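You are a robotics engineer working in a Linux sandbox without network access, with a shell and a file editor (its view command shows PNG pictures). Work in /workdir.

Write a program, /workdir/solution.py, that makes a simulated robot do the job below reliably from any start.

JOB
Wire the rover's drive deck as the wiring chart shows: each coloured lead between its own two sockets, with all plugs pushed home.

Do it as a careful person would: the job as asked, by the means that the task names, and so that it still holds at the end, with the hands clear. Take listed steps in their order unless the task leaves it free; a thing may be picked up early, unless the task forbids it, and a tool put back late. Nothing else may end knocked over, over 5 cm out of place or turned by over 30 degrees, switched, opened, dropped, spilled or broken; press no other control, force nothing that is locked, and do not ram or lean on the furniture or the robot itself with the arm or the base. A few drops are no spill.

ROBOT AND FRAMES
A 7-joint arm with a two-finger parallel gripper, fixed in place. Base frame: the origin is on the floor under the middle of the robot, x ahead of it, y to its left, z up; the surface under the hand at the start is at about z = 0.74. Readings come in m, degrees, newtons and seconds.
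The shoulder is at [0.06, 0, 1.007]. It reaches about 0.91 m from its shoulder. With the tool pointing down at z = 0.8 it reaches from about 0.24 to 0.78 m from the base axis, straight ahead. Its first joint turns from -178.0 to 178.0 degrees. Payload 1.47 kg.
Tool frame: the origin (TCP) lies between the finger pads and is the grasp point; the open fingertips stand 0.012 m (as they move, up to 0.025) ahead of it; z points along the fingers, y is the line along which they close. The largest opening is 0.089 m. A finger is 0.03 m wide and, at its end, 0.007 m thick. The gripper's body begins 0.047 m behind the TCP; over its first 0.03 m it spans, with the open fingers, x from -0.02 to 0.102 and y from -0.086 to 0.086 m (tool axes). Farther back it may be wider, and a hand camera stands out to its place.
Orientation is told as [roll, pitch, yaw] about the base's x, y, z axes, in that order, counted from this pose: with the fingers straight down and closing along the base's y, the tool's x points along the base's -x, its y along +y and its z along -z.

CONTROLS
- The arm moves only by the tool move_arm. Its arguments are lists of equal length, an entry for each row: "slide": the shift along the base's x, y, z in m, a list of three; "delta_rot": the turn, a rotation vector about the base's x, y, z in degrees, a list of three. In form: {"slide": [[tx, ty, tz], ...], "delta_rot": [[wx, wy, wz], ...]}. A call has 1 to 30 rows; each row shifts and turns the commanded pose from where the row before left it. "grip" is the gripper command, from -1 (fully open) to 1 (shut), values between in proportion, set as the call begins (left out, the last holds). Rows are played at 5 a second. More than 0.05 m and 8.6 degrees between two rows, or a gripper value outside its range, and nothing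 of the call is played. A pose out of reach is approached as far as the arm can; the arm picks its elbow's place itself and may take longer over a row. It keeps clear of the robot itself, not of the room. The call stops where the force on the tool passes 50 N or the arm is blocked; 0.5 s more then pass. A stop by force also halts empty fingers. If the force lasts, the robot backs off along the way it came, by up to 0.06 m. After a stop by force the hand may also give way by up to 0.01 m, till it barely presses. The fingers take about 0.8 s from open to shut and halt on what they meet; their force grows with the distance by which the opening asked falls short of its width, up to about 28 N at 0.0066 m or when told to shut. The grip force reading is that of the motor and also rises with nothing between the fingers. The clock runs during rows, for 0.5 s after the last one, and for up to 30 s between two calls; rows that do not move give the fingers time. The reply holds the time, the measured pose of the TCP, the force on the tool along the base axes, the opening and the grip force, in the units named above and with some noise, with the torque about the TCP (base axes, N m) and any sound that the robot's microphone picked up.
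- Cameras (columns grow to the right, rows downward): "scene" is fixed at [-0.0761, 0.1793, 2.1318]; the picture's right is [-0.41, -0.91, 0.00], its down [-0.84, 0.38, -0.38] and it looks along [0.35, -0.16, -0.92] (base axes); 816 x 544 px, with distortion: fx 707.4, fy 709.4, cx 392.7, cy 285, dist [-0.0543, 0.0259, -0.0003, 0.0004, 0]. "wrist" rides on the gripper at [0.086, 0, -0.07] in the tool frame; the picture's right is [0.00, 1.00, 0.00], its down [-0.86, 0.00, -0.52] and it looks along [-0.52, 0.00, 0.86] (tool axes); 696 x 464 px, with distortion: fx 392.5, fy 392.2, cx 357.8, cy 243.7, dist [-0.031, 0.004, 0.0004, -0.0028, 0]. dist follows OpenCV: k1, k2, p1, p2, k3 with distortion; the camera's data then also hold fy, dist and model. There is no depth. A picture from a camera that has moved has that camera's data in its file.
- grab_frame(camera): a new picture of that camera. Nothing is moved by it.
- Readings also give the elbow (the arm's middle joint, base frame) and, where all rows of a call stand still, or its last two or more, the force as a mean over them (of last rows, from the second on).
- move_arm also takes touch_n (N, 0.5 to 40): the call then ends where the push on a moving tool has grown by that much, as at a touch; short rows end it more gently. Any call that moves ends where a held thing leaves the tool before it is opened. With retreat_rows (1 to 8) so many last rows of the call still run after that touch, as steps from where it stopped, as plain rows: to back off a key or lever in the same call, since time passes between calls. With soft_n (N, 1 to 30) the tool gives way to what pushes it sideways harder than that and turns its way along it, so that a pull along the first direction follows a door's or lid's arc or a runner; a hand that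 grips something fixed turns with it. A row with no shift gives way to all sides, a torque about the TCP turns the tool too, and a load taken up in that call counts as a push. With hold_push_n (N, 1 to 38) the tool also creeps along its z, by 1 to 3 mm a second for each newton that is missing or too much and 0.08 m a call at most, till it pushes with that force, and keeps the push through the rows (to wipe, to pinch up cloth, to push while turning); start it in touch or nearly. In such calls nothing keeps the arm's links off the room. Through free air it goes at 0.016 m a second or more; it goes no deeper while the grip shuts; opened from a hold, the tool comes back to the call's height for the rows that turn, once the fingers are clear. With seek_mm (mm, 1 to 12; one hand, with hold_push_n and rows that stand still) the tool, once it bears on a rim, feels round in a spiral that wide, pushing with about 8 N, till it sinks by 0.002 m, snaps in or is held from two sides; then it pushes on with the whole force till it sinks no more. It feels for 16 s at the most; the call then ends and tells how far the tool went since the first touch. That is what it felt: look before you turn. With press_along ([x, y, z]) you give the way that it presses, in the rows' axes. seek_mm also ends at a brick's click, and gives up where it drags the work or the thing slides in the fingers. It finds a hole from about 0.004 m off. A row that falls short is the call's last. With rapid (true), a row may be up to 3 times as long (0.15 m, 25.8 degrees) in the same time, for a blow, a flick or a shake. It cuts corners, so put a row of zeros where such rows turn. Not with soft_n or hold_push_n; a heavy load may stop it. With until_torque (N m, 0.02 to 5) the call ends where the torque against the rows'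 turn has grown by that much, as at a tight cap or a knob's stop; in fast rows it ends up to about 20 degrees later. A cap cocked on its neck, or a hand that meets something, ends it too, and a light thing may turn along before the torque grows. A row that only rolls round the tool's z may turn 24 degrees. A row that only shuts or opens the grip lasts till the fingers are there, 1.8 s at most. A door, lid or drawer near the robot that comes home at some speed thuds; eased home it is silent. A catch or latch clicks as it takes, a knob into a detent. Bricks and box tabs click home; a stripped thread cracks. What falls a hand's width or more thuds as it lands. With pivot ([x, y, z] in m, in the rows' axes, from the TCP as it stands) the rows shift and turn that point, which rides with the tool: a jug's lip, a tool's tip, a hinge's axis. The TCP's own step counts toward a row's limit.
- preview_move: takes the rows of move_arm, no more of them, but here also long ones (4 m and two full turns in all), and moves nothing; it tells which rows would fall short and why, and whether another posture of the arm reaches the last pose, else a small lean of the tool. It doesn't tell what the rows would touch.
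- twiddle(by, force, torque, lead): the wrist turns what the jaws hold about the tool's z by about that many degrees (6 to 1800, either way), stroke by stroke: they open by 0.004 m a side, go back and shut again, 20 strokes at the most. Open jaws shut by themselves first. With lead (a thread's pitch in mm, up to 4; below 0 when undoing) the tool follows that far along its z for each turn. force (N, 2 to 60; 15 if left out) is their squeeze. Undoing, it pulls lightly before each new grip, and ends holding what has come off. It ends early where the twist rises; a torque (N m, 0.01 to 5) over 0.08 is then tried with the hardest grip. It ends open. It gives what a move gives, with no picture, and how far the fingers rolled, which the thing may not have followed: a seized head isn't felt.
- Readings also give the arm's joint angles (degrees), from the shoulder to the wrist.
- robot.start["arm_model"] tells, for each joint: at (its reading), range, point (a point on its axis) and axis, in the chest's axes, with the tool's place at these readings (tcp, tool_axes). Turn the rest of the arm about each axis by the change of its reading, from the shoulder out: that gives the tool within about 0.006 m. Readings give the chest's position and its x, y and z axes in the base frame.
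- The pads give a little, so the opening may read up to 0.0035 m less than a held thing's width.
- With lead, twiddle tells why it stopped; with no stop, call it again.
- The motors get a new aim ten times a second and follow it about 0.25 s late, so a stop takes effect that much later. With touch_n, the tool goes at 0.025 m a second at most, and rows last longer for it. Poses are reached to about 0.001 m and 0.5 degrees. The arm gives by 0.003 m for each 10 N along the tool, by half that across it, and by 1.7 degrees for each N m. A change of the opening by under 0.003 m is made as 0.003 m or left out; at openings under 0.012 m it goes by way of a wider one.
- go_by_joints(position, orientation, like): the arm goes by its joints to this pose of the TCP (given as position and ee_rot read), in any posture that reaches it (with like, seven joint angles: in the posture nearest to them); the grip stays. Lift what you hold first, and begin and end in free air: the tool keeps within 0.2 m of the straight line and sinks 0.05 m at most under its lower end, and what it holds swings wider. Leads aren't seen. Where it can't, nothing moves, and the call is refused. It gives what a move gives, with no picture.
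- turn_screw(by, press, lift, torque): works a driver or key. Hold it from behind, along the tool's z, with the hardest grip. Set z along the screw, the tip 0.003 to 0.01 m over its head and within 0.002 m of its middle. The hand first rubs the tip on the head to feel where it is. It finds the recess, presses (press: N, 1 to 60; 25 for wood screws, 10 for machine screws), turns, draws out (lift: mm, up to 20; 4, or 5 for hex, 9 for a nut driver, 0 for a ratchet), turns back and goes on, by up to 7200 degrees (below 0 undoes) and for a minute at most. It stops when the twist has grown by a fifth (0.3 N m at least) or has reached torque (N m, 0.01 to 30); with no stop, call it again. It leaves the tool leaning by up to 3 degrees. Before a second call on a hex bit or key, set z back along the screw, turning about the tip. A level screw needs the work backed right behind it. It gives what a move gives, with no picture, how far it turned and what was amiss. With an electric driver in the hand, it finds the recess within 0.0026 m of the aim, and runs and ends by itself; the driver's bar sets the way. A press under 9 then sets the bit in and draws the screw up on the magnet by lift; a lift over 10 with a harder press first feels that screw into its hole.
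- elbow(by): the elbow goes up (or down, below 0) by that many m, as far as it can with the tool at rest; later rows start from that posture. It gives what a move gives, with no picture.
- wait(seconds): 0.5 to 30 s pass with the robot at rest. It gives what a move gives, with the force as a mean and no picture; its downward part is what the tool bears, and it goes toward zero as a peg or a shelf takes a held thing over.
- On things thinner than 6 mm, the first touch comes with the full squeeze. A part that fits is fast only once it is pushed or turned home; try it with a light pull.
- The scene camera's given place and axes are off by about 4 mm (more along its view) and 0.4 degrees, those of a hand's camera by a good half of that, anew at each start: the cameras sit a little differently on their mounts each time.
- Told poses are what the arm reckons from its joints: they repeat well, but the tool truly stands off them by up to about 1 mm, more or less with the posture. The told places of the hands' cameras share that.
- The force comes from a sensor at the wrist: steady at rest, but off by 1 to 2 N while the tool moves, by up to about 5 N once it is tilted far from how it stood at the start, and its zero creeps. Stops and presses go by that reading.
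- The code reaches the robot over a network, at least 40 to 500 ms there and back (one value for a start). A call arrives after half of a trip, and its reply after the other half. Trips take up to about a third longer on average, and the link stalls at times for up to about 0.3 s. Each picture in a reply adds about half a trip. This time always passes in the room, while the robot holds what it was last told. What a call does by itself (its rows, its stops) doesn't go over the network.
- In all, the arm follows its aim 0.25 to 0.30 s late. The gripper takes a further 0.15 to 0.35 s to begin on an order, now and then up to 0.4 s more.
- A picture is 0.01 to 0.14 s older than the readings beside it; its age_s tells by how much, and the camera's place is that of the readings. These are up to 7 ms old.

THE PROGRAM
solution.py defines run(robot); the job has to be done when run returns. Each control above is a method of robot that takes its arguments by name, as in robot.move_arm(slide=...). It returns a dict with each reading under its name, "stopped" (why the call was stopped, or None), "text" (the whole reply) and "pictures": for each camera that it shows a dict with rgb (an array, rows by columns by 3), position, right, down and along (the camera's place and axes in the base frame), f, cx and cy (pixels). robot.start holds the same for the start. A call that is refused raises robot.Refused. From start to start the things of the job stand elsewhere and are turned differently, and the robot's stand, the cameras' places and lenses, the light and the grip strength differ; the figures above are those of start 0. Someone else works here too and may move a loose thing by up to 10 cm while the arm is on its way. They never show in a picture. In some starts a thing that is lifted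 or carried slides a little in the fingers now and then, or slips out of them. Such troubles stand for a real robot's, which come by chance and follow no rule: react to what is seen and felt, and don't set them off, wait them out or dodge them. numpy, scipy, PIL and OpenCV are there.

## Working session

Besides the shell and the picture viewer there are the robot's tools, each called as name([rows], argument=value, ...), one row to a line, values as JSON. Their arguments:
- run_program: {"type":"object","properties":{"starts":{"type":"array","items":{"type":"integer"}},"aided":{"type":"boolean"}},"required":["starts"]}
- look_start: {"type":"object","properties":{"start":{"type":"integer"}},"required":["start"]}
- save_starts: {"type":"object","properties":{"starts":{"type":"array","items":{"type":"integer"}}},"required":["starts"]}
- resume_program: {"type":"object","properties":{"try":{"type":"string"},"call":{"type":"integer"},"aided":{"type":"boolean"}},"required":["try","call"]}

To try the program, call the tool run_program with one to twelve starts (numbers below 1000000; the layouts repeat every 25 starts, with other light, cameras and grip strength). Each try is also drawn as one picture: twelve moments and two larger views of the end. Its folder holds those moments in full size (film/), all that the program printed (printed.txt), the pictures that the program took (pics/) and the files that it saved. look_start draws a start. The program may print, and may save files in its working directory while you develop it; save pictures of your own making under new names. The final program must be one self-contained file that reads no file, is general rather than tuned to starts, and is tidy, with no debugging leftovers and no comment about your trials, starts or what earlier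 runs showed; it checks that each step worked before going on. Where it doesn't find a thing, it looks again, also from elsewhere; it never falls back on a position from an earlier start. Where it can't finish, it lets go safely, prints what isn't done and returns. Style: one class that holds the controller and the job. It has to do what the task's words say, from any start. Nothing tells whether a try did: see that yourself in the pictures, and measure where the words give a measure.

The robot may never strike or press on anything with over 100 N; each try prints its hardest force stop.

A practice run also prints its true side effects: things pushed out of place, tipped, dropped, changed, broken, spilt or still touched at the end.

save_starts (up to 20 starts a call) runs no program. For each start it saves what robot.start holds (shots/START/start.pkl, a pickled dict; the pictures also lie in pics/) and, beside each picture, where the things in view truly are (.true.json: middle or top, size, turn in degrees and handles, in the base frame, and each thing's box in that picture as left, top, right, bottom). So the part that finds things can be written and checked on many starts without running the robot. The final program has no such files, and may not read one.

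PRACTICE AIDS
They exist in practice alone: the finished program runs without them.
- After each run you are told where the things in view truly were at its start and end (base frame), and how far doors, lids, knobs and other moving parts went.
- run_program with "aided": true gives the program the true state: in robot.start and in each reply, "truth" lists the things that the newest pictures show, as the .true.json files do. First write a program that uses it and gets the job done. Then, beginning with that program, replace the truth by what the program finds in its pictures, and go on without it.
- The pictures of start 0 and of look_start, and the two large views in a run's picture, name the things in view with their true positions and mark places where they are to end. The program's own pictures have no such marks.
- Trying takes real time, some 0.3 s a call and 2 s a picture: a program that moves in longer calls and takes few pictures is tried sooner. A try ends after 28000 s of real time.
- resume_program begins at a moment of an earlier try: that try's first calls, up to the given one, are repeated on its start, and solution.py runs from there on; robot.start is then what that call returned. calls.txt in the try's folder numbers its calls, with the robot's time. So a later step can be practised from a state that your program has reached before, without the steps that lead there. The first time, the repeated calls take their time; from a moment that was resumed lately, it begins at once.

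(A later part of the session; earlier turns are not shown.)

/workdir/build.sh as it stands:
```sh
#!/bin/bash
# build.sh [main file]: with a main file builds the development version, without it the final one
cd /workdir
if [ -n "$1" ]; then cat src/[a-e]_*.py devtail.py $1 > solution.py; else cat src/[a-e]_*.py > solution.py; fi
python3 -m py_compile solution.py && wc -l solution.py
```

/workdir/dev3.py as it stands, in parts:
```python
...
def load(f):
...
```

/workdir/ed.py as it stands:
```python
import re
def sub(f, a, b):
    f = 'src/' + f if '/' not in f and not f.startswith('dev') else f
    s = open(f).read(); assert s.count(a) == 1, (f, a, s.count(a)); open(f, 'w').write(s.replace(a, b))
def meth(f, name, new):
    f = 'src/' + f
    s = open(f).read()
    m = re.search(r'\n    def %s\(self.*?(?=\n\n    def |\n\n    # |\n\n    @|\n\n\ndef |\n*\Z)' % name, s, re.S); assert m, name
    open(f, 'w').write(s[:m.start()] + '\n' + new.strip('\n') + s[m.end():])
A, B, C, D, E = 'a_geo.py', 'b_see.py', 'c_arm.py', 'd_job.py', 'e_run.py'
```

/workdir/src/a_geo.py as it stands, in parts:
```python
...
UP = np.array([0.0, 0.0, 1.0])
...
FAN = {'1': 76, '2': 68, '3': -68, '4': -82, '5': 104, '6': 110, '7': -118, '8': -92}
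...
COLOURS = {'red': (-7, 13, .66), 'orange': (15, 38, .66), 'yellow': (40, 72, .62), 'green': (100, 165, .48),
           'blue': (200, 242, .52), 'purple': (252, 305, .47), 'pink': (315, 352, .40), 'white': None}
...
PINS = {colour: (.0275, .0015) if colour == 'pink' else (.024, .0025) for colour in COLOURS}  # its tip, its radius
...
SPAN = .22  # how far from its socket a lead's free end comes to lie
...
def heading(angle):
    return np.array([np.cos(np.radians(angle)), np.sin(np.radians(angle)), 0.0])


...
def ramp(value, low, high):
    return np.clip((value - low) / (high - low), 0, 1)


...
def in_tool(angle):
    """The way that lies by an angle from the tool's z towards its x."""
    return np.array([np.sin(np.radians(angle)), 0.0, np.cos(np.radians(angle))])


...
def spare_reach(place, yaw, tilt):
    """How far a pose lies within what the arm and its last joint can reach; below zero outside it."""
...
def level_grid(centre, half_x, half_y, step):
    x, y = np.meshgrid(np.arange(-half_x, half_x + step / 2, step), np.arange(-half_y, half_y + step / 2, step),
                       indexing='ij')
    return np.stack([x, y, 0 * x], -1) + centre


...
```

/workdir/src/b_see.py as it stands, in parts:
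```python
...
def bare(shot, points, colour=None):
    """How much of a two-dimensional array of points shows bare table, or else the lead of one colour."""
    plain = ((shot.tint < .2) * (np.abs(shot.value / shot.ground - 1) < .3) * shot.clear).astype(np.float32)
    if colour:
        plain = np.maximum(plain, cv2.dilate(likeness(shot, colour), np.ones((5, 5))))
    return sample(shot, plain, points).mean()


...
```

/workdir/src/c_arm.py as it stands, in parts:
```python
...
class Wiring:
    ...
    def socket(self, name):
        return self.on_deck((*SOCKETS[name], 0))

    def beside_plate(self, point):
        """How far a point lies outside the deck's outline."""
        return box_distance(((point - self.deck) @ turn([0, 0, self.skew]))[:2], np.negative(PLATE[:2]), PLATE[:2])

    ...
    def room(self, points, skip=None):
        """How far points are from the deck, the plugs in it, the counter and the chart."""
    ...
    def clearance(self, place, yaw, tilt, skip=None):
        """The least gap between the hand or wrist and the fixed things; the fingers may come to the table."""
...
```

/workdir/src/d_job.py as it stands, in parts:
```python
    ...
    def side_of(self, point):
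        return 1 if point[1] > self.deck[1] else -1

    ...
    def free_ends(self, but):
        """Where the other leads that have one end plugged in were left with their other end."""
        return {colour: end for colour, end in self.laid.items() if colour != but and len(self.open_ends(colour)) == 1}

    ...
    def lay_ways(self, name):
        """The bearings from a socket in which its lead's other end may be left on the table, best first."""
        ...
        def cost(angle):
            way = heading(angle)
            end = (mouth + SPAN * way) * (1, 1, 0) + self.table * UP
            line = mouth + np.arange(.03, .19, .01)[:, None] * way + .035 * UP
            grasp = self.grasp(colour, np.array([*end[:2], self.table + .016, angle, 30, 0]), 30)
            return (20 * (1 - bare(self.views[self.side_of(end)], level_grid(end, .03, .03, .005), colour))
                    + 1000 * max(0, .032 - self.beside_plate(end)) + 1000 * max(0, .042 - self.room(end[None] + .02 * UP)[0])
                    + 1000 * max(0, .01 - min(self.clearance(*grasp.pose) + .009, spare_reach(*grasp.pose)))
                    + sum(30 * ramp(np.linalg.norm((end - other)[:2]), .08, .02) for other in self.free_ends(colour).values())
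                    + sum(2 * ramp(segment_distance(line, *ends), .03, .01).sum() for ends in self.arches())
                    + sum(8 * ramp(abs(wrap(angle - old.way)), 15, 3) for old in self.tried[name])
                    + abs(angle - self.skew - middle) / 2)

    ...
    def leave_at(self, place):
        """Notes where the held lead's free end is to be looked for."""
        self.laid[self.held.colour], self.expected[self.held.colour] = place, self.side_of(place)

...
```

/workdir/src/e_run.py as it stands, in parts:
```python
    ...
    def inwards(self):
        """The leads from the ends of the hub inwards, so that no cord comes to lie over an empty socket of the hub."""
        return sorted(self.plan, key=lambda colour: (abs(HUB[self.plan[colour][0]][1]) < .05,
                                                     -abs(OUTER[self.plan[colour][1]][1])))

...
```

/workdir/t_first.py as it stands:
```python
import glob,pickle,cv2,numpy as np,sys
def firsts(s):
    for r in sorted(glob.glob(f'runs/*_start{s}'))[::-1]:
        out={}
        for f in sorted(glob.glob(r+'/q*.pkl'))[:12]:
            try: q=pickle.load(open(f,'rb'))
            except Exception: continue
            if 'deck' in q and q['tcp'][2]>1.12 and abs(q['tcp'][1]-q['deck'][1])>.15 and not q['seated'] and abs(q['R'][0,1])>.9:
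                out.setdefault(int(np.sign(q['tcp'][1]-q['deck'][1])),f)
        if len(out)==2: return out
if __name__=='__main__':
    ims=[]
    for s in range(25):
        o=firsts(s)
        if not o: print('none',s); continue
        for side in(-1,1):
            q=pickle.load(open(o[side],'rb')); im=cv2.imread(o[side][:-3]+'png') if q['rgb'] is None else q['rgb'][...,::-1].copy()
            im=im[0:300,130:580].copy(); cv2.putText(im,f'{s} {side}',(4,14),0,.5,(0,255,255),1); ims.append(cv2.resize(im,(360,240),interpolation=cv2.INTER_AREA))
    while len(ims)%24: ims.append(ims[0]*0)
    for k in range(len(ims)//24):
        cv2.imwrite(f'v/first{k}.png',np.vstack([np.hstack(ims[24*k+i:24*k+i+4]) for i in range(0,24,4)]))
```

```bash
cd /workdir && cat src/c_arm.py
```

```text
class Trouble(Exception):
    """A step did not work; what it was."""


class Wiring:
    """The controller and the job. A pose is the place of the TCP, its yaw and its tilt."""

    def __init__(self, robot):
        self.robot = robot
        self.heard = {'snap': 0, 'pop': 0}
        self.note(robot.start)
        self.mount = np.zeros(6)
        self.white = None
        self.deck, self.skew = np.array([.46, -.05, .74 + DECK_HEIGHT]), 0.0
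        self.found_deck = False
        self.chart = None
        self.plan = {}
        self.order = []
        self.seated = {}
        self.seats = {}
        self.expected = {}
        self.laid = {}
        self.misses = dict.fromkeys(COLOURS, 0)
        self.pops = 0
        self.views = {}
        self.tried = {name: [] for name in SOCKETS}
        self.missed = []
        self.troubles = {colour: [] for colour in COLOURS}
        self.held = None

    # Moving

    def listen(self, reply):
        for sound in self.heard:
            self.heard[sound] += any(line.startswith('heard') and sound in line for line in reply['text'].splitlines())
        return reply

    def note(self, reply):
        self.state = self.listen(reply)
        self.tcp = np.array(reply['position'])
        self.axes = Rotation.from_euler('xyz', reply['ee_rot'], degrees=True).as_matrix() @ tool_axes(180, 0)
        self.force = np.array(reply['force'])

    @property
    def pose(self):
        return (self.tcp, *tool_angles(self.axes))

    @property
    def tip(self):
        return self.tcp + self.axes @ self.held.tip

    @property
    def clicks(self):
        """How many more plugs were heard to go in than to come out."""
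        return self.heard['snap'] - self.heard['pop']

    def play(self, slides, turns=None, **options):
        """Plays rows, and tells whether they ran to their end."""
        slides = np.array(slides, float)
        turns = 0 * slides if turns is None else np.array(turns, float)
        for first in range(0, len(slides), 30):
            self.note(self.robot.move_arm(slide=slides[first:first + 30].tolist(),
                                          delta_rot=turns[first:first + 30].tolist(), **options))
            if self.held and self.state['opening'] < .011:
                self.held = None
                raise Trouble('the plug slipped out of the fingers')
            if self.state['stopped']:
                return False
        return True

    def spread(self, opening):
        self.play([STILL], grip=grip_for(opening))

    def path(self, goals, step=.045, angle=8.0):
        """Close poses from here through the goals; the yaw goes the way round that the last joint allows."""
        place, yaw, tilt = self.pose
        wound = bearing(place - SHOULDER) - self.state['joint angles'][6]
        if abs(wrap(yaw - bearing(place - SHOULDER))) < 150:
            wound = bearing(place - SHOULDER)
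        poses = [np.array([*place, wound + wrap(yaw - wound), tilt])]
        for place, yaw, tilt in goals:
            ahead = bearing(place - SHOULDER)
            start, last = poses[-1], poses[-1][3] + wrap(yaw - poses[-1][3])
            change = np.array([*place, last if abs(last - ahead) < 185 else ahead + wrap(yaw - ahead), tilt]) - start
            count = int(np.ceil(max(np.linalg.norm(change[:3]) / step, np.hypot(*change[3:]) / angle, 1)))
            poses += [start + change * (i + 1) / count for i in range(count)]
        return [(pose[:3], pose[3], pose[4]) for pose in poses[1:]]

    def rows(self, poses):
        frames = [self.axes] + [tool_axes(yaw, tilt) for _, yaw, tilt in poses]
        turns = [Rotation.from_matrix(new @ old.T).as_rotvec(degrees=True) for old, new in zip(frames, frames[1:])]
        return np.diff([self.tcp] + [pose[0] for pose in poses], axis=0), np.array(turns)

    def passable(self, goals, skip=None):
        """Whether the arm can take the hand through some poses, without its meeting anything fixed."""
        if any(spare_reach(*pose) < 0 for pose in goals):
            return False
        if any(self.clearance(*pose, skip) < 0 for pose in self.path(goals, .06, 15)[1:]):
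            return False
        ways = (self.path(goals, .15 * coarse, 20 * coarse) for coarse in (1, 1.5, 2, 4))
        slides, turns = self.rows(next(poses for poses in ways if len(poses) <= 30))
        try:
            return 'fall short' not in self.listen(self.robot.preview_move(slide=slides.tolist(), delta_rot=turns.tolist()))['text']
        except self.robot.Refused:
            return False

    def move(self, *goals, step=.045, **options):
        """Goes through some poses, and tells how far it ended from the last."""
        slides, turns = self.rows(self.path(goals, step))
        parts = (np.linalg.norm(turns, axis=1) // 8.5).astype(int) + 1
        slides, turns = (np.repeat(rows / parts[:, None], parts, axis=0) for rows in (slides, turns))
        self.play([*slides, STILL], [*turns, STILL], **options)
        return np.linalg.norm(self.tcp - goals[-1][0])

    def fly(self, *goals, **options):
        if self.move(*goals, **options) > .012:
            self.play([STILL] * 8, soft_n=3)
            raise Trouble('the hand did not get where it was going')

    def disentangle(self):
        """Takes the hand gently up, swinging empty fingers out from under the cord; where one catches, in other ways."""
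        start = place, yaw, tilt = self.pose
        ways = [(.07, 0, 10), (0, 0, tilt), (-.05, 0, tilt), (.05, .06, 10), (.05, -.06, 10), (.12, 0, 30)]
        for ahead, aside, lean in ways[bool(self.held):]:
            shift, lean = ahead * heading(yaw) + aside * heading(yaw + 90), max(lean, tilt)
            goals = [drawn_in(place + .7 * shift + .04 * UP, yaw, (tilt + lean) / 2),
                     drawn_in(*at_height((place + shift, yaw, lean), self.deck[2] + OVER_ARCHES))]
            if min(self.clearance(*pose) for pose in goals) > 0:
                self.move(*goals, touch_n=4)
                if not self.state['stopped']:
                    return
                self.move(start, touch_n=8)
        self.move(drawn_in(*at_height(start, self.deck[2] + .24)), touch_n=40)
        if self.state['stopped']:
            self.move(start, step=.01)
            raise Trouble('a cord has caught on the hand')

    def rise(self):
        """Takes the hand straight up, and then as near the robot as it takes to get high over everything."""
        if self.arches() and self.tcp[2] < self.deck[2] + OVER_ARCHES - .01 and self.beside_plate(self.tcp) < .05:
            self.disentangle()
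        place, yaw, tilt = self.pose
        if place[2] < self.deck[2] + .2:
            self.move(drawn_in(*at_height(self.pose, max(place[2], self.deck[2] + .14))),
                      drawn_in(*at_height((place, yaw, np.clip(tilt, -15, 30)), self.deck[2] + .24)))

    def route(self, goal, *then, skip=None):
        """A clear way over the deck and its leads to a pose, such that the poses after it are in reach, or None."""
        place, yaw, tilt = self.pose
        most = 20 if abs(self.path([goal])[-1][1] - self.path([self.pose])[0][1]) > 60 else 90
        for height in self.deck[2] + np.array([.18, .25, .32]):
            goals = [drawn_in(*at_height((place, yaw, min(tilt, most)), max(height, min(place[2], self.deck[2] + .32)))),
                     drawn_in(*at_height((*goal[:2], min(goal[2], most)), max(height, goal[0][2]))), goal]
            if self.passable(goals + list(then), skip):
                return goals
        return None

    def unwind(self, pose):
        """Takes the empty hand to a high pose, with the arm in its plain posture."""
        place, yaw, tilt = pose
        self.rise()
        ahead = bearing(place - SHOULDER)
        angles = Rotation.from_matrix(tool_axes(yaw, tilt) @ tool_axes(180, 0).T).as_euler('xyz', degrees=True)
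        try:
            self.note(self.robot.go_by_joints(position=place.tolist(), orientation=angles.tolist(),
                                              like=[ahead, 0, 0, 105, 0, 75, wrap(ahead - yaw)]))
        except self.robot.Refused:
            self.move(pose)

    # The room

    @property
    def table(self):
        return self.deck[2] - DECK_HEIGHT

    def on_deck(self, points):
        return self.deck + np.asarray(points) @ turn([0, 0, self.skew]).T

    def socket(self, name):
        return self.on_deck((*SOCKETS[name], 0))

    def beside_plate(self, point):
        """How far a point lies outside the deck's outline."""
        return box_distance(((point - self.deck) @ turn([0, 0, self.skew]))[:2], np.negative(PLATE[:2]), PLATE[:2])

    def arches(self):
        """The ends of the leads that are done."""
        return [[self.socket(name) for name in ends] for ends in self.plan.values() if all(name in self.seated for name in ends)]

    def room(self, points, skip=None):
        """How far points are from the deck, the plugs in it, the counter and the chart."""
        local = (points - self.deck) @ turn([0, 0, self.skew])
        boxes = [((-PLATE[0], -PLATE[1], -1), (*PLATE[:2], PLATE[2] - DECK_HEIGHT))]
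        boxes += [((x - .005, y - .005, -1), (x + .005, y + .005, BOLT[2] - DECK_HEIGHT))
                  for x, y in corners((-1, 1), (-1, 1)) * BOLT[:2]]
        boxes += [((x0, y0, -1), (x1, y1, 0)) for x0, x1, y0, y1, _ in BLOCKS]
        boxes += [((-1, -2, -1), (1, y, z)) for y, z in COUNTER]
        boxes += [((x - .009, y - .009, 0), (x + .009, y + .009, .042))
                  for x, y in (SOCKETS[name] for name in self.seated if name != skip)]
        low, high = np.array(boxes).transpose(1, 0, 2)
        distance = box_distance(local[:, None], low, high).min(1)
        if self.chart is not None:
            x, y, z = ((points - self.chart[:3]) @ turn([0, 0, self.chart[3]])).T
            lean = np.radians(CHART.lean)
            beyond = np.array([np.maximum(z * np.sin(lean) - x * np.cos(lean), x - CHART.foot),
                               np.abs(y) - CHART.half, z - CHART.length * np.cos(lean)])
            distance = np.minimum(distance, np.linalg.norm(np.maximum(beyond, 0), axis=0) - .008)
        return distance

    def clearance(self, place, yaw, tilt, skip=None):
        """The least gap between the hand or wrist and the fixed things; the fingers may come to the table."""
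        axes = tool_axes(yaw, tilt)
        aside = unit(np.cross(heading(bearing(place - SHOULDER) + 90), axes[:, 2]))
        balls = np.vstack([FINGER_BALLS, HAND_BALLS])
        centres = np.vstack([place + balls[:, :3] @ axes.T, place - WRIST.behind * axes[:, 2] + WRIST.aside * aside])
        radii = np.append(balls[:, 3], WRIST.radius)
        over_table = (centres[:, 2] - radii - self.table)[len(FINGER_BALLS):]
        return min((self.room(centres, skip) - radii).min(), over_table.min())

    # Looking

    def look(self):
        picture = self.listen(self.robot.grab_frame(camera='wrist'))['pictures']['wrist']
        left, _, right = np.linalg.svd(np.transpose([picture[name] for name in ('right', 'down', 'along')]))
        shot = SimpleNamespace(place=np.array(picture['position']), axes=left @ right, maps={},
                               lens=np.array([[picture['f'], 0, picture['cx']], [0, picture['fy'], picture['cy']], [0, 0, 1.0]]),
                               dist=np.array(picture['dist'], float), rgb=picture['rgb'].astype(np.float32) / 255)
        shot = remounted(shot, self.mount)
        shot.clear = 1 - cover(shot, [self.tcp + solid @ self.axes.T for solid in finger_solids(self.state['opening'])])
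        shot.range = (shot.place[2] - self.table) / max(-shot.axes[2, 2], .5)
        if not self.found_deck:
            self.white = table_white(shot)
        develop(shot, self.white)
        self.mask_mimics(shot)
        return shot

    def mask_mimics(self, shot):
        """Marks, for each colour, the known things that could be taken for a loose plug of it."""
        chart = []
        if self.chart is not None:
            face = chart_points(self.chart, *corners((-CHART.half - .006, CHART.half + .006), (0, CHART.length + .005)).T)
            chart = [np.vstack([face, face[::2] + CHART.foot * heading(self.chart[3])])]
        shot.mimics = {}
        for colour in COLOURS:
            blocks = [self.on_deck(corners((x0 - .002, x1 + .002), (y0 - .002, y1 + .002), (-.028, .001)))
                      for x0, x1, y0, y1, like in BLOCKS if colour in like or colour == 'white']
            plugs = [self.socket(name) + corners((-.013, .013), (-.013, .013), (0, .05))
                     for name, own in self.seated.items() if own == colour]
            shot.mimics[colour] = cover(shot, chart + blocks + plugs)

    def viewpoint(self, target, distance, yaw, tilt, above=6):
        """The pose that shows a target from a distance, some degrees above the middle of the picture."""
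        lens = target - distance * tool_axes(yaw, tilt + above) @ in_tool(-LENS_TILT)
        return lens - tool_axes(yaw, tilt) @ LENS, yaw, tilt

    def find_deck(self):
        """Finds the green hub from high up."""
        for x, y in ((.42, -.04), (.36, .12), (.36, -.2), (.5, -.04)):
            self.unwind((np.array([x, y, self.table + .34]), 0, 28))
            shot = self.look()
            grid = level_grid(np.array([x + .04, y, self.deck[2]]), .2, .3, .002)
            score = cv2.blur(sample(shot, likeness(shot, 'green'), grid), (99, 39), borderType=cv2.BORDER_CONSTANT)
            if score.max() > .4:
                self.deck, self.found_deck = grid[np.unravel_index(score.argmax(), score.shape)], True
                return shot
        raise Trouble('the deck was not found')

    def read_chart(self):
        for across, distance in ((0, .46), (.08, .42), (-.08, .42), (0, .52)):
            self.fly(self.viewpoint(self.deck + (.24, across, .09), distance, 0, 50, above=8))
            shot = self.look()
            pose, match = find_chart(shot, np.array([self.deck[0] + .19, self.deck[1], self.table]))
            if match > .35:
                self.chart = pose
                inner, outer = read_dots(shot, pose, HUB), read_dots(shot, pose, OUTER)
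                if inner and outer:
                    self.plan = {colour: (inner[colour], outer[colour]) for colour in COLOURS}
                    return
        raise Trouble('the chart could not be read')

    def gauge_deck(self):
        """Finds the deck's exact pose and how the camera sits on its mount, from the sockets seen from all round."""
        sightings = []
        for distance, yaw, tilt in ((.30, 50, 40), (.28, 100, 5), (.26, 0, 25), (.28, -100, 5), (.30, -50, 40)):
            self.fly(self.viewpoint(self.deck, distance, yaw, tilt))
            shot = self.look()
            rings = [(place, ring_centre(shot, self.socket(name), .008)[0]) for name, place in SOCKETS.items()]
            rings = [((*place, 0), project(shot, ring)) for place, ring in rings if ring is not None]
            if rings:
                sightings.append((shot, *map(np.array, zip(*rings))))

        def misfit(trial):
            errors = [project(remounted(shot, trial[4:]), self.deck + trial[:3] / 1000 + places @ turn([0, 0, trial[3]]).T)
                      - pixels for shot, places, pixels in sightings]
            return np.concatenate([np.vstack(errors).ravel(), trial[4:7] / 10, trial[7:]])

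        fit = least_squares(misfit, np.zeros(10), loss='cauchy', f_scale=.5) if sightings else None
        if fit is None or (np.abs(fit.fun) < 1).sum() < 50:
            raise Trouble('the sockets were not found')
        self.deck, self.skew, self.mount = self.deck + fit.x[:3] / 1000, fit.x[3], fit.x[4:]
        self.chart[2] = self.table
```

```bash
cd /workdir && cat src/b_see.py; cat devtail.py; cat m1.py
```

```text
def cover(shot, solids):
    """A mask of the pixels that the convex hulls of some sets of points take up."""
    mask = np.zeros(shot.rgb.shape[:2], np.uint8)
    for points in solids:
        if ((points - shot.place) @ shot.axes[:, 2]).min() > .01:
            cv2.fillConvexPoly(mask, cv2.convexHull(project(shot, points).astype(np.int32)), 1)
    return mask.astype(np.float32)


def finger_solids(opening):
    """Hulls round the two fingers and their knuckles, in the tool frame."""
    tip = FINGERTIP + .002 - .012 * (opening / .089) ** 2
    inner = opening / 2 - .001
    parts = [np.vstack([corners((-.017, .017), (inner, inner + .011), (tip,)),
                        corners((-.017, .017), (inner, inner + .026), (tip - .035, tip - .07))]),
             corners((-.02, .02), (inner, inner + .042), (tip - .042, tip - .08))]
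    return [part * (1, side, 1) for part in parts for side in (-1, 1)]


def table_white(shot):
    """The colour of the grey table, which fills most of the picture."""
    pixels = shot.rgb[shot.clear > .5][::7]
    grey = (np.ptp(pixels, axis=1) < .22 * pixels.max(1)) & (pixels.max(1) > .2)
    return np.median(pixels[grey], axis=0)


def develop(shot, white):
    """Adds hue, saturation, value and the table's brightness nearby, all with the table taken as neutral."""
    shot.ceiling = 1 / white.max()
    rgb = np.minimum(shot.rgb / white, shot.ceiling).astype(np.float32)
    _, shot.tint, shot.value = cv2.split(cv2.cvtColor(rgb, cv2.COLOR_RGB2HSV))
    bare = (shot.tint < .18) * (shot.value > .5) * (shot.value < min(1.35, .9 * shot.ceiling)) * shot.clear + 1e-3
    size = (int(np.clip(.07 * shot.lens[0, 0] / shot.range, 35, 151)),) * 2
    shot.ground = cv2.blur(bare * np.clip(shot.value, .5, 1.35), size) / cv2.blur(bare, size)
    burnt = np.maximum(shot.rgb / white, (shot.rgb > .985) * 1.8 * shot.ground[..., None])
    shot.hsv = cv2.cvtColor(burnt.astype(np.float32), cv2.COLOR_RGB2HSV)


def likeness(shot, colour):
    """How much each pixel looks like a lead of this colour, from 0 to 1."""
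    if colour not in shot.maps:
        if COLOURS[colour] is None:
            span = np.maximum(np.minimum(1.9 * shot.ground, shot.ceiling) - shot.ground, .15)
            found = ramp((shot.value - shot.ground) / span, .2, .6) * ramp(shot.tint, .24, .16)
        else:
            hue, saturation, value = cv2.split(shot.hsv)
            low, high, usual = COLOURS[colour]
            off = np.abs(wrap(hue - (low + high) / 2)) - (high - low) / 2
            found = ramp(off, 2.5, -1.5) * ramp(saturation, .35 * usual, .7 * usual) * ramp(saturation * value, .08, .2)
        shot.maps[colour] = (found * shot.clear).astype(np.float32)
    return shot.maps[colour]


def outline(shot, pixels, solids, blur):
    """How far each pixel lies inside the picture of some convex solids, from 0 to 1."""
    inside = np.zeros(len(pixels))
    for points in solids:
        hull = cv2.convexHull(project(shot, points).astype(np.float32))[:, 0].astype(float)
        normals = unit((np.roll(hull, -1, 0) - hull)[:, ::-1] * (1, -1))
        beyond = (pixels @ normals.T - (hull * normals).sum(1)).max(1)
        inside = np.maximum(inside, np.clip(.5 - (beyond - BLEED) / blur, 0, 1))
    return inside


def plug_solids(plug, parts=(BODY, SLEEVE, STUB)):
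    axes = plug_axes(plug)
    return [plug[:3] + part @ axes.T for part in parts]


def patch_round(shot, colour, point):
    """Pixels round a point, how much they look like the colour, how far they count, and pixels to a metre."""
    scale = shot.lens[0, 0] / max((point - shot.place) @ shot.axes[:, 2], .05)
    reach, step = .036 * scale, max(1, int(scale / 1100))
    offsets = np.mgrid[-int(reach):int(reach) + 1:step, -int(reach):int(reach) + 1:step].reshape(2, -1).T
    pixels = offsets[np.hypot(*offsets.T) < reach] + project(shot, point).astype(int)
    pixels = pixels[((pixels >= 0) & (pixels < shot.rgb.shape[1::-1])).all(1)]
    at = pixels[:, 1], pixels[:, 0]
    others = np.max([likeness(shot, other)[at] for other in COLOURS if other not in (colour, 'white')], axis=0)
    weight = shot.clear[at] * (1 - shot.mimics[colour][at]) * (1 - .6 * others)
    return pixels.astype(float), likeness(shot, colour)[at], weight, scale, step


def fit_plug(shots, colour, guess, table):
    """The pose of a loose plug that best explains the pictures, and how well it does so, up to 1."""
    units = np.array([.001, .001, .001, 4, 4, 8])
    plug = np.array(guess, float)
    for blur, flat in ((.005, False), (.0016, False), (.0016, True)):
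        if flat and (abs(plug[4]) > 8 or plug[2] > table + .0115):
            break
        patches = [patch_round(shot, colour, plug[:3]) for shot in shots]

        def misfit(change, start=plug, patches=patches, blur=blur, flat=flat):
            trial = start + change * units
            solids = plug_solids(trial)
            errors = [(outline(shot, pixels, solids, max(blur * scale, 2)) - like) * weight * step * 1100 / scale
                      for shot, (pixels, like, weight, scale, step) in zip(shots, patches)]
            length, radius = PINS[colour]
            lowest = min(solids[0][:, 2].min(), trial[2] - (length - radius) * np.sin(np.radians(trial[4])) - radius) - table
            firm = 300 if flat else 1 if len(shots) > 1 else 3
            afloat = firm * np.arcsinh(lowest / .008) if len(shots) > 1 else lowest / .0003
            return np.concatenate(errors + [[min(lowest, 0) / .0007, afloat, firm * trial[4] / 60, firm * trial[5] / 20]])

        plug = plug + units * least_squares(misfit, np.zeros(6), jac=slopes(misfit), max_nfev=12,
                                            xtol=1e-2, ftol=1e-3).x
    marks = []
    for shot, (pixels, like, weight, scale, step) in zip(shots, patches):
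        body, tail = (outline(shot, pixels, plug_solids(plug, parts), 1) for parts in ((BODY,), (SLEEVE, STUB)))
        rim = outline(shot, pixels, plug_solids(plug, (BODY * (1.4, 1.7, 1.7),)), 1) * (1 - body) * (1 - tail)
        tail = tail * (1 - body)
        fill, spill, cord = ((like * weight) @ part / (weight @ part + 1) for part in (body, rim, tail))
        seen = min(weight @ body / (.024 * .016), weight @ rim / (.024 * .016)) * (step / scale) ** 2
        marks.append((fill - spill - .5 * max(0.0, .5 - cord)) * ramp(seen, .2, .55))
    return plug, float(min(marks))


def locate_plug(shots, colour, lump, table):
    """The best fit of a plug, lying, tail up or standing, to a lump of its colour in the last picture."""
    sight = unit(lump - shots[-1].place)
    fits = []
    for dip in (0, 30, 65):
        rest = table + max(.008, .003 + .021 * np.sin(np.radians(dip)))
        heights = rest + (np.arange(0, .05, .004) if len(shots) > 1 else np.zeros(1))
        plugs = np.array([(*(lump + sight * (z - lump[2]) / sight[2]), yaw, dip, 0) for z in heights for yaw in range(0, 360, 10)])
        spine = plugs[:, None, :3] - np.arange(-.008, .032, .003)[:, None] * plug_axes(plugs.T)[:, None, :, 0]
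        score = sum(sample(shot, cv2.blur(likeness(shot, colour), (3, 3)), spine).mean(1) for shot in shots)
        fits.append(fit_plug(shots, colour, plugs[score.argmax()], table))
        if fits[-1][1] > .85 or fits[-1][1] < .2:
            break
    return max(fits, key=lambda fit: fit[1])


def slopes(function, step=.15):
    """The Jacobian of a function by steps that are wide enough to see past the pixel grid."""
    def jacobian(at):
        here = function(at)
        return np.stack([(function(at + step * way) - here) / step for way in np.eye(len(at))], axis=1)
    return jacobian


def lumps(shot, colour, centre, reach, table):
    """Where patches of a colour that could be plugs show on the table, within reach of a point."""
    grid = level_grid(np.array([centre[0], centre[1], table + .009]), reach, reach, .0015)
    like = sample(shot, likeness(shot, colour) * (1 - shot.mimics[colour]), grid)
    lump = cv2.GaussianBlur(like, (0, 0), 4) * (cv2.blur(like, (35, 35)) < .42)
    found = []
    while lump.max() > .45 and len(found) < 6:
        found.append(grid[np.unravel_index(lump.argmax(), lump.shape)])
        lump[np.linalg.norm(grid - found[-1], axis=-1) < .026] = 0
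    return found


def bare(shot, points, colour=None):
    """How much of a two-dimensional array of points shows bare table, or else the lead of one colour."""
    plain = ((shot.tint < .2) * (np.abs(shot.value / shot.ground - 1) < .3) * shot.clear).astype(np.float32)
    if colour:
        plain = np.maximum(plain, cv2.dilate(likeness(shot, colour), np.ones((5, 5))))
    return sample(shot, plain, points).mean()


def one_lead(shot, colour, first, second):
    """Whether two plugs are joined by a cord of their colour, which other leads may cross."""
    if not .03 < np.linalg.norm(first[:3] - second[:3]) < .31:
        return False
    cord = cv2.dilate((likeness(shot, colour) > .25).astype(np.uint8), np.ones((13, 13)))
    columns, rows = np.clip(project(shot, [first[:3], second[:3]]).astype(int), 0, np.array(cord.shape[::-1]) - 1).T
    return len(set(cv2.connectedComponents(cord)[1][rows, columns])) == 1


def crossings(shot, grid):
    """The pairs of leads on a part of the table of which the first lies over the second, and so cuts it in two."""
    pieces = {}
    for colour in COLOURS:
        seen = sample(shot, likeness(shot, colour) * (1 - shot.mimics[colour]), grid) > .3
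        _, labels, stats, _ = cv2.connectedComponentsWithStats(seen.astype(np.uint8))
        pieces[colour] = labels * (stats[labels, cv2.CC_STAT_AREA] > 80)

    def cuts(upper, lower):
        beside = cv2.dilate((pieces[upper] > 0).astype(np.uint8), np.ones((9, 9))) > 0
        return len(set(pieces[lower][beside]) - {0})

    return [(upper, lower) for upper, lower in itertools.permutations(COLOURS, 2)
            if cuts(upper, lower) > max(1, cuts(lower, upper))]


def socket_empty(shot, mouth, colour):
    """Whether a picture shows a socket's ring, and no plug over it."""
    body = sample(shot, likeness(shot, colour), level_grid(mouth + PROUD * UP, .006, .006, .002)).mean()
    return body < .2 and ring_centre(shot, mouth, .002)[1] > .045


def chart_points(pose, across, along):
    """Points on the chart's face; its pose is x, y of the middle of its foot, z of the table, and its bearing."""
    pose = np.asarray(pose)[..., None, :]
    angle, lean = np.radians(pose[..., 3]), np.radians(CHART.lean)
    back = along * np.sin(lean)
    return np.stack([pose[..., 0] + back * np.cos(angle) - across * np.sin(angle),
                     pose[..., 1] + back * np.sin(angle) + across * np.cos(angle),
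                     pose[..., 2] + along * np.cos(lean)], -1)


def drawn(pose, places):
    """Where the chart draws places of the deck."""
    places = np.asarray(places)
    return chart_points(pose, places[:, 1], CHART.middle + CHART.squeeze * places[:, 0])


def find_chart(shot, near):
    """The chart's pose, from the green, amber and blue blocks that it draws, and how well they match."""
    def match(poses, blur, step):
        total = 0
        for x0, x1, y0, y1, colours in BLOCKS[:3]:
            places = corners(np.arange(x0 - .012 + step / 2, x1 + .012, step), np.arange(y0 - .012 + step / 2, y1 + .012, step))
            inside = (places[:, 0] > x0) & (places[:, 0] < x1) & (places[:, 1] > y0) & (places[:, 1] < y1)
            like = sample(shot, maps[colours, blur], drawn(poses, places))
            total = total + (like[:, inside].mean(1) - like[:, ~inside].mean(1)) / 3
        return total

    maps = {(colours, blur): cv2.GaussianBlur(np.minimum(1, sum(likeness(shot, c) for c in colours)), (0, 0), blur)
            for *_, colours in BLOCKS[:3] for blur in (4, 1)}
    poses = corners(near[0] + np.arange(-.09, .14, .012), near[1] + np.arange(-.25, .25, .012), near[2:3], range(-30, 31, 5))
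    pose = poses[match(poses, 4, .012).argmax()]
    units = np.array([[.005, 0, 0, 0], [0, .005, 0, 0], [0, 0, 0, 2]])
    best = minimize(lambda change: -match((pose + change @ units)[None], 1, .003)[0], np.zeros(3), method='Nelder-Mead',
                    options={'initial_simplex': np.vstack([np.zeros(3), np.eye(3)]), 'xatol': .05})
    return pose + best.x @ units, -best.fun


def read_dots(shot, pose, sockets):
    """Which socket the chart gives to each colour, or None unless each dot plainly has its own colour."""
    spread = corners((-.003, 0, .003), (-.003, 0, .003))
    dots = np.array([drawn(pose, np.array(place) + spread) for place in sockets.values()])
    if sample(shot, shot.clear, dots).min() < .99:
        return None
    pale = ramp(sample(shot, shot.tint, dots), .26, .18) * ramp(sample(shot, shot.value, dots), .7, .9)
    votes = np.array([(sample(shot, likeness(shot, colour), dots) if COLOURS[colour] else pale).mean(1)
                      for colour in COLOURS])
    rows, columns = linear_sum_assignment(-votes)
    if np.sort(votes[rows, columns])[1] < .5:
        return None
    return dict(zip(COLOURS, (list(sockets)[column] for column in columns)))


# ---- development wrapper ----
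import pickle, time, os, traceback, functools
np.set_printoptions(precision=4, suppress=True, linewidth=220)
LOG = open('log.txt', 'w')
def log(*a): print(*a, file=LOG, flush=True)
def short(v):
    if isinstance(v, SimpleNamespace): return 'shot' if hasattr(v, 'rgb') else short(vars(v))
    if isinstance(v, dict): return '{' + ' '.join(f'{k}:{short(x)}' for k, x in v.items()) + '}'
    if isinstance(v, (list, tuple, np.ndarray)): return '[' + ' '.join(short(x) for x in list(v)[:8]) + ']'
    if isinstance(v, (float, np.floating)): return f'{v:.4f}' if abs(v) < 1.5 else f'{v:.1f}'
    return str(v)
class Spy:
    def __init__(s, robot): s.r = robot; s.start = robot.start; s.Refused = robot.Refused; s.n = 0; s.t = 0; s.pic = None; s.aided = 'truth' in robot.start
    def __getattr__(s, name):
        def call(**k):
            s.n += 1
            r = getattr(s.r, name)(**k)
            s.truth = r.get('truth')
            if name in ('grab_frame', 'preview_move') and 'heard' in r['text']: log('   between calls', [l for l in r['text'].split('\n') if 'heard' in l])
            if name == 'grab_frame': s.pic = r['pictures'][k['camera']]
            elif name == 'preview_move':
                if 'short' in r['text']: log('     pv', r['text'][:150])
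            else:
                s.t = r['t']
                R = Rotation.from_euler('xyz', r['ee_rot'], degrees=True).as_matrix() @ tool_axes(180, 0)
                extra = [l for l in r['text'].split('\n') if not l.startswith(('joints allow', 'stops so far')) and l.split(':')[0] not in ('t','position','ee_rot','force','moment','opening','grip_force','joint angles','elbow','chest position','chest axes','mean force','mean moment')]
                opts = ' '.join(f'{a[:4]}={short(b)}' for a, b in k.items() if a in ('grip', 'hold_push_n', 'soft_n', 'seek_mm', 'touch_n'))
                log(f"  {s.n} t{r['t']:.0f} {name[:2]}{len(k.get('slide', ''))} {opts}", short(r['position']), short(tool_angles(R).round(1) + 0.), 'F', r['force'], 'M', r['moment'], r['opening'], r['grip_force'], 'J', np.round(r['joint angles']).astype(int).tolist() if len(k.get('slide', 'x' * 20)) > 12 else '', ' '.join(extra)[:200])
            return r
        return call
class Dev(Wiring):
    shots = 0
    def look(self):
        shot = super().look(); self.shots += 1
        T = self.robot.truth or []
        q = dict(self.robot.pic); q.update(tcp=self.tcp, R=self.axes, truth=T, opening=self.state['opening'], mount=self.mount, white=self.white, deck=self.deck, skew=self.skew, chart=self.chart, seated=dict(self.seated), seats=dict(self.seats), laid=dict(self.laid), expected=dict(self.expected), held=vars(self.held).copy() if self.held else None, call=self.robot.n)
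        q['rgb'] = None; cv2.imwrite(f'q{self.shots:03d}.png', self.robot.pic['rgb'][..., ::-1]); pickle.dump(q, open(f'q{self.shots:03d}.pkl', 'wb'))
        extra = ''
        if self.held:
            P = [x for x in T if x['name'] == self.held.colour + ' plug' and np.linalg.norm(np.array(x['centre']) - self.tcp) < .07]
            mid = self.held.tip - (PINS[self.held.colour][0] - .001) * in_tool(self.held.angle); way = self.axes @ in_tool(self.held.angle)
            extra = f"believed {(mid * 1000).round(1)} a{self.held.angle:.0f} off-vertical {np.degrees(np.arccos(-way[2])):.0f}"
            for x in P[:1]: extra += f" | true {((np.array(x['centre']) - self.tcp) @ self.axes * 1000).round(1)} off-vertical {x['tilt']} at {x['centre']}"
        log('   pic', self.shots, extra)
        return shot
    def peek(self, what):
        if self.robot.aided: log('   peek', what); self.look()
    def press(self, force, slides, turns=None, **options):
        r = super().press(force, slides, turns, **options)
        return r
    def plug_in(self, name):
        self.snaps0 = self.heard['snap']; return super().plug_in(name)
    def move(self, *goals, **k):
        r = super().move(*goals, **k)
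        if k.get('touch_n') in (4, 40) and self.state['stopped']: self.peek('caught')
        return r
    def stir(self, *a):
        self.peek('before stir'); super().stir(*a)
    def feel_tip(self, level):
        super().feel_tip(level); self.peek('after feel')
    def relocate(self, shots, colour, plug):
        t = time.process_time(); fit, ok = super().relocate(shots, colour, plug); t = time.process_time() - t
        P = [x for x in self.robot.truth or [] if x['name'] == colour + ' plug' and np.linalg.norm(np.array(x['centre']) - fit[:3]) < .04]
        log('   refit', ok, short(fit), f'{t:.1f}s', *[f"err {((fit[:3] - .001 * plug_axes(fit)[:, 0] - x['centre']) * 1000).round(1)} yaw {wrap(2 * (fit[3] - x['yaw'] - 90)) / 2:.0f} true dip {90 - x['tilt']}" for x in P])
        return fit, ok
def traced(name):
    inner = getattr(Dev, name)
    def call(self, *a, **k):
        if name not in QUIET: log(f'{name}', short(a), f'call {self.robot.n}')
        try: r = inner(self, *a, **k)
        except Trouble as e: log(f'{name} !! {e}'); raise
        if r is not None: log(f' {name} ->', short(r[:4] if name in ('entries', 'lay_ways') else r))
        return r
    setattr(Dev, name, call)
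QUIET = ('lay_ways', 'find_plugs')
for name in QUIET + ('wire_end', 'take', 'bring_first', 'bring_second', 'plug_in', 'swivel', 'put_back', 'unplug', 'check_seats', 'feel_tip', 'rock_home', 'stir', 'disentangle', 'set_in', 'unwind_'):
    if hasattr(Dev, name): traced(name)
START = int(os.getcwd().split('start')[-1].split('_')[0]) if 'start' in os.getcwd() else -1
def run(robot):
    w = Dev(Spy(robot))
    try: w.run()
    except Exception: log(traceback.format_exc()); print('CRASH')
    log('deck', w.deck, w.skew, w.mount, w.chart, w.heard)
    print(len(w.seated), w.heard)
```

```bash
cd /workdir && python3 - <<'E'
from ed import *
sub(D,"30 * ramp(np.linalg.norm((end - other)[:2]), .08, .02)","30 * ramp(np.linalg.norm((end - other)[:2]), .055, .02)")
E
./build.sh m1.py && python3 t_plan.py $(seq 0 24) 2>&1 | cut -c1-220
```

```text
1466 solution.py
0 [ 0.3943 -0.0515] [] ('red', 'pink', 'white', 'green', 'blue', 'orange', 'yellow', 'purple') 0.4s
  purple grasps [[30, 34], [30, 34]]
   1:76(1/4) 8:-92(25/4) 4:-80(-45/4) 5:104(-12/14) 3:-68(-20/4) 6:92(-38/4) 2:88(12/4) 7:-112(23/14)
1 [ 0.3945 -0.0999] [('orange', 'white'), ('green', 'pink')] ('red', 'green', 'pink', 'orange', 'white', 'blue', 'yellow', 'purple') 0.4s
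  purple grasps [[44, 50], [56, 62]]
   1:76(-6/4) 5:104(-5/4) 8:-92(-42/4) 6:92(-1/4) 4:-80(-51/4) 3:-68(-57/4) 2:88(4/4) 7:-112(15/14)
2 [ 0.3952 -0.0998] [('yellow', 'green')] ('red', 'pink', 'white', 'blue', 'yellow', 'green', 'orange', 'purple') 0.4s
  purple grasps [[44, 50], [30, 34]]
   1:76(-7/4) 8:-92(18/4) 4:-80(-51/4) 3:-68(3/4) 2:72(20/4) 5:104(-50/4) 6:92(-31/4) 7:-112(15/14)
3 [ 0.4445 -0.1489] [('orange', 'red')] ('pink', 'white', 'orange', 'red', 'green', 'blue', 'yellow', 'purple') 0.4s
  purple grasps [[44, 50], [62, 68]]
   8:-92(0/4) 4:-80(-9/4) 6:100(-15/4) 1:76(-43/4) 5:112(-20/14) 3:-68(-1/14) 2:72(15/4) 7:-112(26/14)
Traceback (most recent call last):
  File "/workdir/t_plan.py", line 6, in <module>
    w,s,q=load(o[1]); w.plan={c:PLAN[c] for c in COLOURS}; w.views={1:s,-1:load(o[-1])[1]}
               ~^^^
TypeError: 'NoneType' object is not subscriptable
```

```bash
cd /workdir && cat t_first.py dev3.py; cat > t_lay.py <<'E'
from dev3 import *
from t_first import firsts
PLAN={'red': ('1', 'BATTERY'), 'orange': ('6', 'RR'), 'yellow': ('2', 'LM'), 'green': ('5', 'LR'), 'blue': ('3', 'RF'), 'purple': ('7', 'RM'), 'pink': ('8', 'RADIO'), 'white': ('4', 'LF')}
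st=int(sys.argv[1]); o=firsts(st)
w,s,q=load(o[1]); w.plan={c:PLAN[c] for c in COLOURS}; w.views={1:s,-1:load(o[-1])[1]}
w.order=w.inwards()
def hold(c,a=30): return SimpleNamespace(colour=c,tip=np.array([-.0065,0,.0255])+PINS[c][0]*in_tool(a),angle=a,tries=0)
self=w
for c in w.order:
    w.held=hold(c); name=PLAN[c][0]; colour=c; mouth=w.socket(name)
    if name in sys.argv[2:]:
      for angle in self.skew+np.sign(FAN[name])*np.arange(52,129,4):
            way = heading(angle)
            end = (mouth + SPAN * way) * (1, 1, 0) + self.table * UP
            grasp = self.grasp(colour, np.array([*end[:2], self.table + .016, angle, 30, 0]), 30)
            print(name, round(angle), np.round([20 * (1 - bare(self.views[self.side_of(end)], level_grid(end, .03, .03, .005), colour))
                    , 1000 * max(0, .032 - self.beside_plate(end)) , 1000 * max(0, .042 - self.room(end[None] + .02 * UP)[0])
                    , 1000 * max(0, .01 - min(self.clearance(*grasp.pose) + .009, spare_reach(*grasp.pose)))
                    , sum(30 * ramp(np.linalg.norm((end - other)[:2]), .055, .02) for other in self.free_ends(colour).values())
                    , abs(angle - self.skew - FAN[name]) / 2],1))
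    way=w.lay_ways(name)[0]; w.leave_at(w.socket(name)+SPAN*heading(way)); w.seated[name]=c
E
python3 t_lay.py 0 6 2 7
```

```text
import glob,pickle,cv2,numpy as np,sys
def firsts(s):
    for r in sorted(glob.glob(f'runs/*_start{s}'))[::-1]:
        out={}
        for f in sorted(glob.glob(r+'/q*.pkl'))[:12]:
            try: q=pickle.load(open(f,'rb'))
            except Exception: continue
            if 'deck' in q and q['tcp'][2]>1.12 and abs(q['tcp'][1]-q['deck'][1])>.15 and not q['seated'] and abs(q['R'][0,1])>.9:
                out.setdefault(int(np.sign(q['tcp'][1]-q['deck'][1])),f)
        if len(out)==2: return out
if __name__=='__main__':
    ims=[]
    for s in range(25):
        o=firsts(s)
        if not o: print('none',s); continue
        for side in(-1,1):
            q=pickle.load(open(o[side],'rb')); im=cv2.imread(o[side][:-3]+'png') if q['rgb'] is None else q['rgb'][...,::-1].copy()
            im=im[0:300,130:580].copy(); cv2.putText(im,f'{s} {side}',(4,14),0,.5,(0,255,255),1); ims.append(cv2.resize(im,(360,240),interpolation=cv2.INTER_AREA))
    while len(ims)%24: ims.append(ims[0]*0)
    for k in range(len(ims)//24):
        cv2.imwrite(f'v/first{k}.png',np.vstack([np.hstack(ims[24*k+i:24*k+i+4]) for i in range(0,24,4)]))
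import pickle,glob,time,os,sys,numpy as np
np.set_printoptions(precision=4,suppress=True,linewidth=180)
exec(compile(''.join(open(f).read() for f in sorted(glob.glob('/workdir/src/[a-e]_*.py'))),'src','exec'))
class FakeRobot:
    def grab_frame(s,camera): return {'pictures':{'wrist':s.q},'text':''}
def load(f):
    "returns a Wiring in the state of that picture, the shot and the record"
    q=pickle.load(open(f,'rb'))
    if q['rgb'] is None: q['rgb']=cv2.imread(f[:-4]+'.png')[...,::-1].copy()
    r=FakeRobot(); r.q=q
    r.start=dict(position=q['tcp'],ee_rot=Rotation.from_matrix(q['R']@tool_axes(180,0).T).as_euler('xyz',degrees=True),force=[0,0,0],moment=[0,0,0],text='',opening=q.get('opening',.016))
    r.start['joint angles']=[0]*7
    w=Wiring(r)
    if 'deck' in q:
        w.mount,w.white,w.deck,w.skew,w.chart,w.seated=[q[k] for k in('mount','white','deck','skew','chart','seated')]; w.found_deck=w.white is not None
        w.held=SimpleNamespace(**q['held']) if q['held'] else None
    return w,w.look(),q
def true_plug(q,colour,near,r=.06):
    P=[x for x in q['truth'] or [] if x['name']==colour+' plug' and np.linalg.norm(np.array(x['centre'])-near)<r]
    return min(P,key=lambda x:np.linalg.norm(np.array(x['centre'])-near)) if P else None
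6 52 [ 1.7 36.1 28.6  0.   0.  29. ]
6 56 [ 1.2 27.1 25.3  0.   0.  27. ]
6 60 [ 1.5 19.  21.4  0.   0.  25. ]
6 64 [ 1.3 11.8 16.2  0.   0.  23. ]
6 68 [ 1.5  5.5 11.1  0.   0.  21. ]
6 72 [ 1.5  0.3  6.5  0.   0.  19. ]
6 76 [ 1.5  0.   2.6  0.   0.  17. ]
6 80 [ 1.3  0.   0.   0.   0.  15. ]
6 84 [ 1.5  0.   0.   0.   0.  13. ]
6 88 [ 1.3  0.   0.   0.   0.  11. ]
6 92 [1.3 0.  0.  0.  0.  9. ]
6 96 [1.5 0.  0.  0.  3.  7. ]
6 100 [1.5 0.  0.  0.  7.4 5. ]
6 104 [1.5 0.  2.6 0.  6.9 3. ]
6 108 [1.2 0.3 6.5 0.  1.4 1. ]
6 112 [ 0.5  5.5 11.1  0.   0.   1. ]
6 116 [ 0.3 11.8 16.2  0.   0.   3. ]
6 120 [ 0.3 18.  20.8  0.   0.   5. ]
6 124 [ 0.2 13.3 17.4  0.   0.   7. ]
6 128 [0.  1.6 7.6 0.  0.  9. ]
2 52 [0.7 1.6 7.6 0.  0.  8. ]
2 56 [ 1.1 13.3 17.4  0.   0.   6. ]
2 60 [ 1.3 18.  20.8  0.   0.   4. ]
2 64 [ 1.2 11.8 16.2  0.   0.   2. ]
2 68 [ 1.5  5.5 11.1  0.   0.   0. ]
2 72 [1.5 0.3 6.5 0.  1.4 2. ]
2 76 [1.4 0.  2.6 0.  6.9 4. ]
2 80 [1.  0.  0.  0.  7.4 6. ]
2 84 [1.5 0.  0.  0.  3.  8. ]
2 88 [ 1.4  0.   0.   0.   0.  10. ]
2 92 [ 1.3  0.   0.   0.  12.9 12. ]
2 96 [ 1.5  0.   0.   0.  26.  14. ]
2 100 [ 1.6  0.   0.   0.  30.  16. ]
2 104 [ 2.6  0.   2.6  0.  30.  18. ]
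2 108 [ 3.4  0.3  6.5  0.  27.5 20. ]
2 112 [ 3.3  5.5 11.1  0.  14.4 22. ]
2 116 [ 2.4 11.8 16.2  0.   1.2 24. ]
2 120 [ 1.3 19.  21.4  0.   0.  26. ]
2 124 [ 1.  27.1 25.3  0.   0.  28. ]
2 128 [ 1.  36.1 28.6  0.   0.  30. ]
7 -52 [ 4.4 24.1 24.2  0.  18.6 33. ]
7 -56 [ 4.  15.1 18.7  0.  28.6 31. ]
7 -60 [ 3.5  7.  12.3  0.  30.  29. ]
7 -64 [ 2.6  0.   6.   0.  24.2 27. ]
7 -68 [ 2.   0.   0.3  0.  12.9 25. ]
7 -72 [ 1.8  0.   0.   0.   0.3 23. ]
7 -76 [ 1.7  0.   0.   0.   0.  21. ]
7 -80 [ 1.5  0.   0.   0.   0.  19. ]
7 -84 [ 0.5  0.   0.   0.   0.  17. ]
7 -88 [ 0.8  0.   0.   0.   4.8 15. ]
7 -92 [ 1.2  0.   0.   0.   6.9 13. ]
7 -96 [ 1.7  0.   0.   0.   3.9 11. ]
7 -100 [1.7 0.  0.  0.  0.  9. ]
7 -104 [1.3 0.  0.  0.  0.  7. ]
7 -108 [1.4 0.  0.  0.  0.  5. ]
7 -112 [1.2 0.  0.3 0.  0.  3. ]
7 -116 [1.5 0.  6.  0.  0.  1. ]
7 -120 [ 2.8  6.5 11.9  0.   0.   1. ]
7 -124 [ 3.4  7.3 12.6  0.   0.   3. ]
7 -128 [3.9 0.6 6.7 0.  0.  5. ]
```

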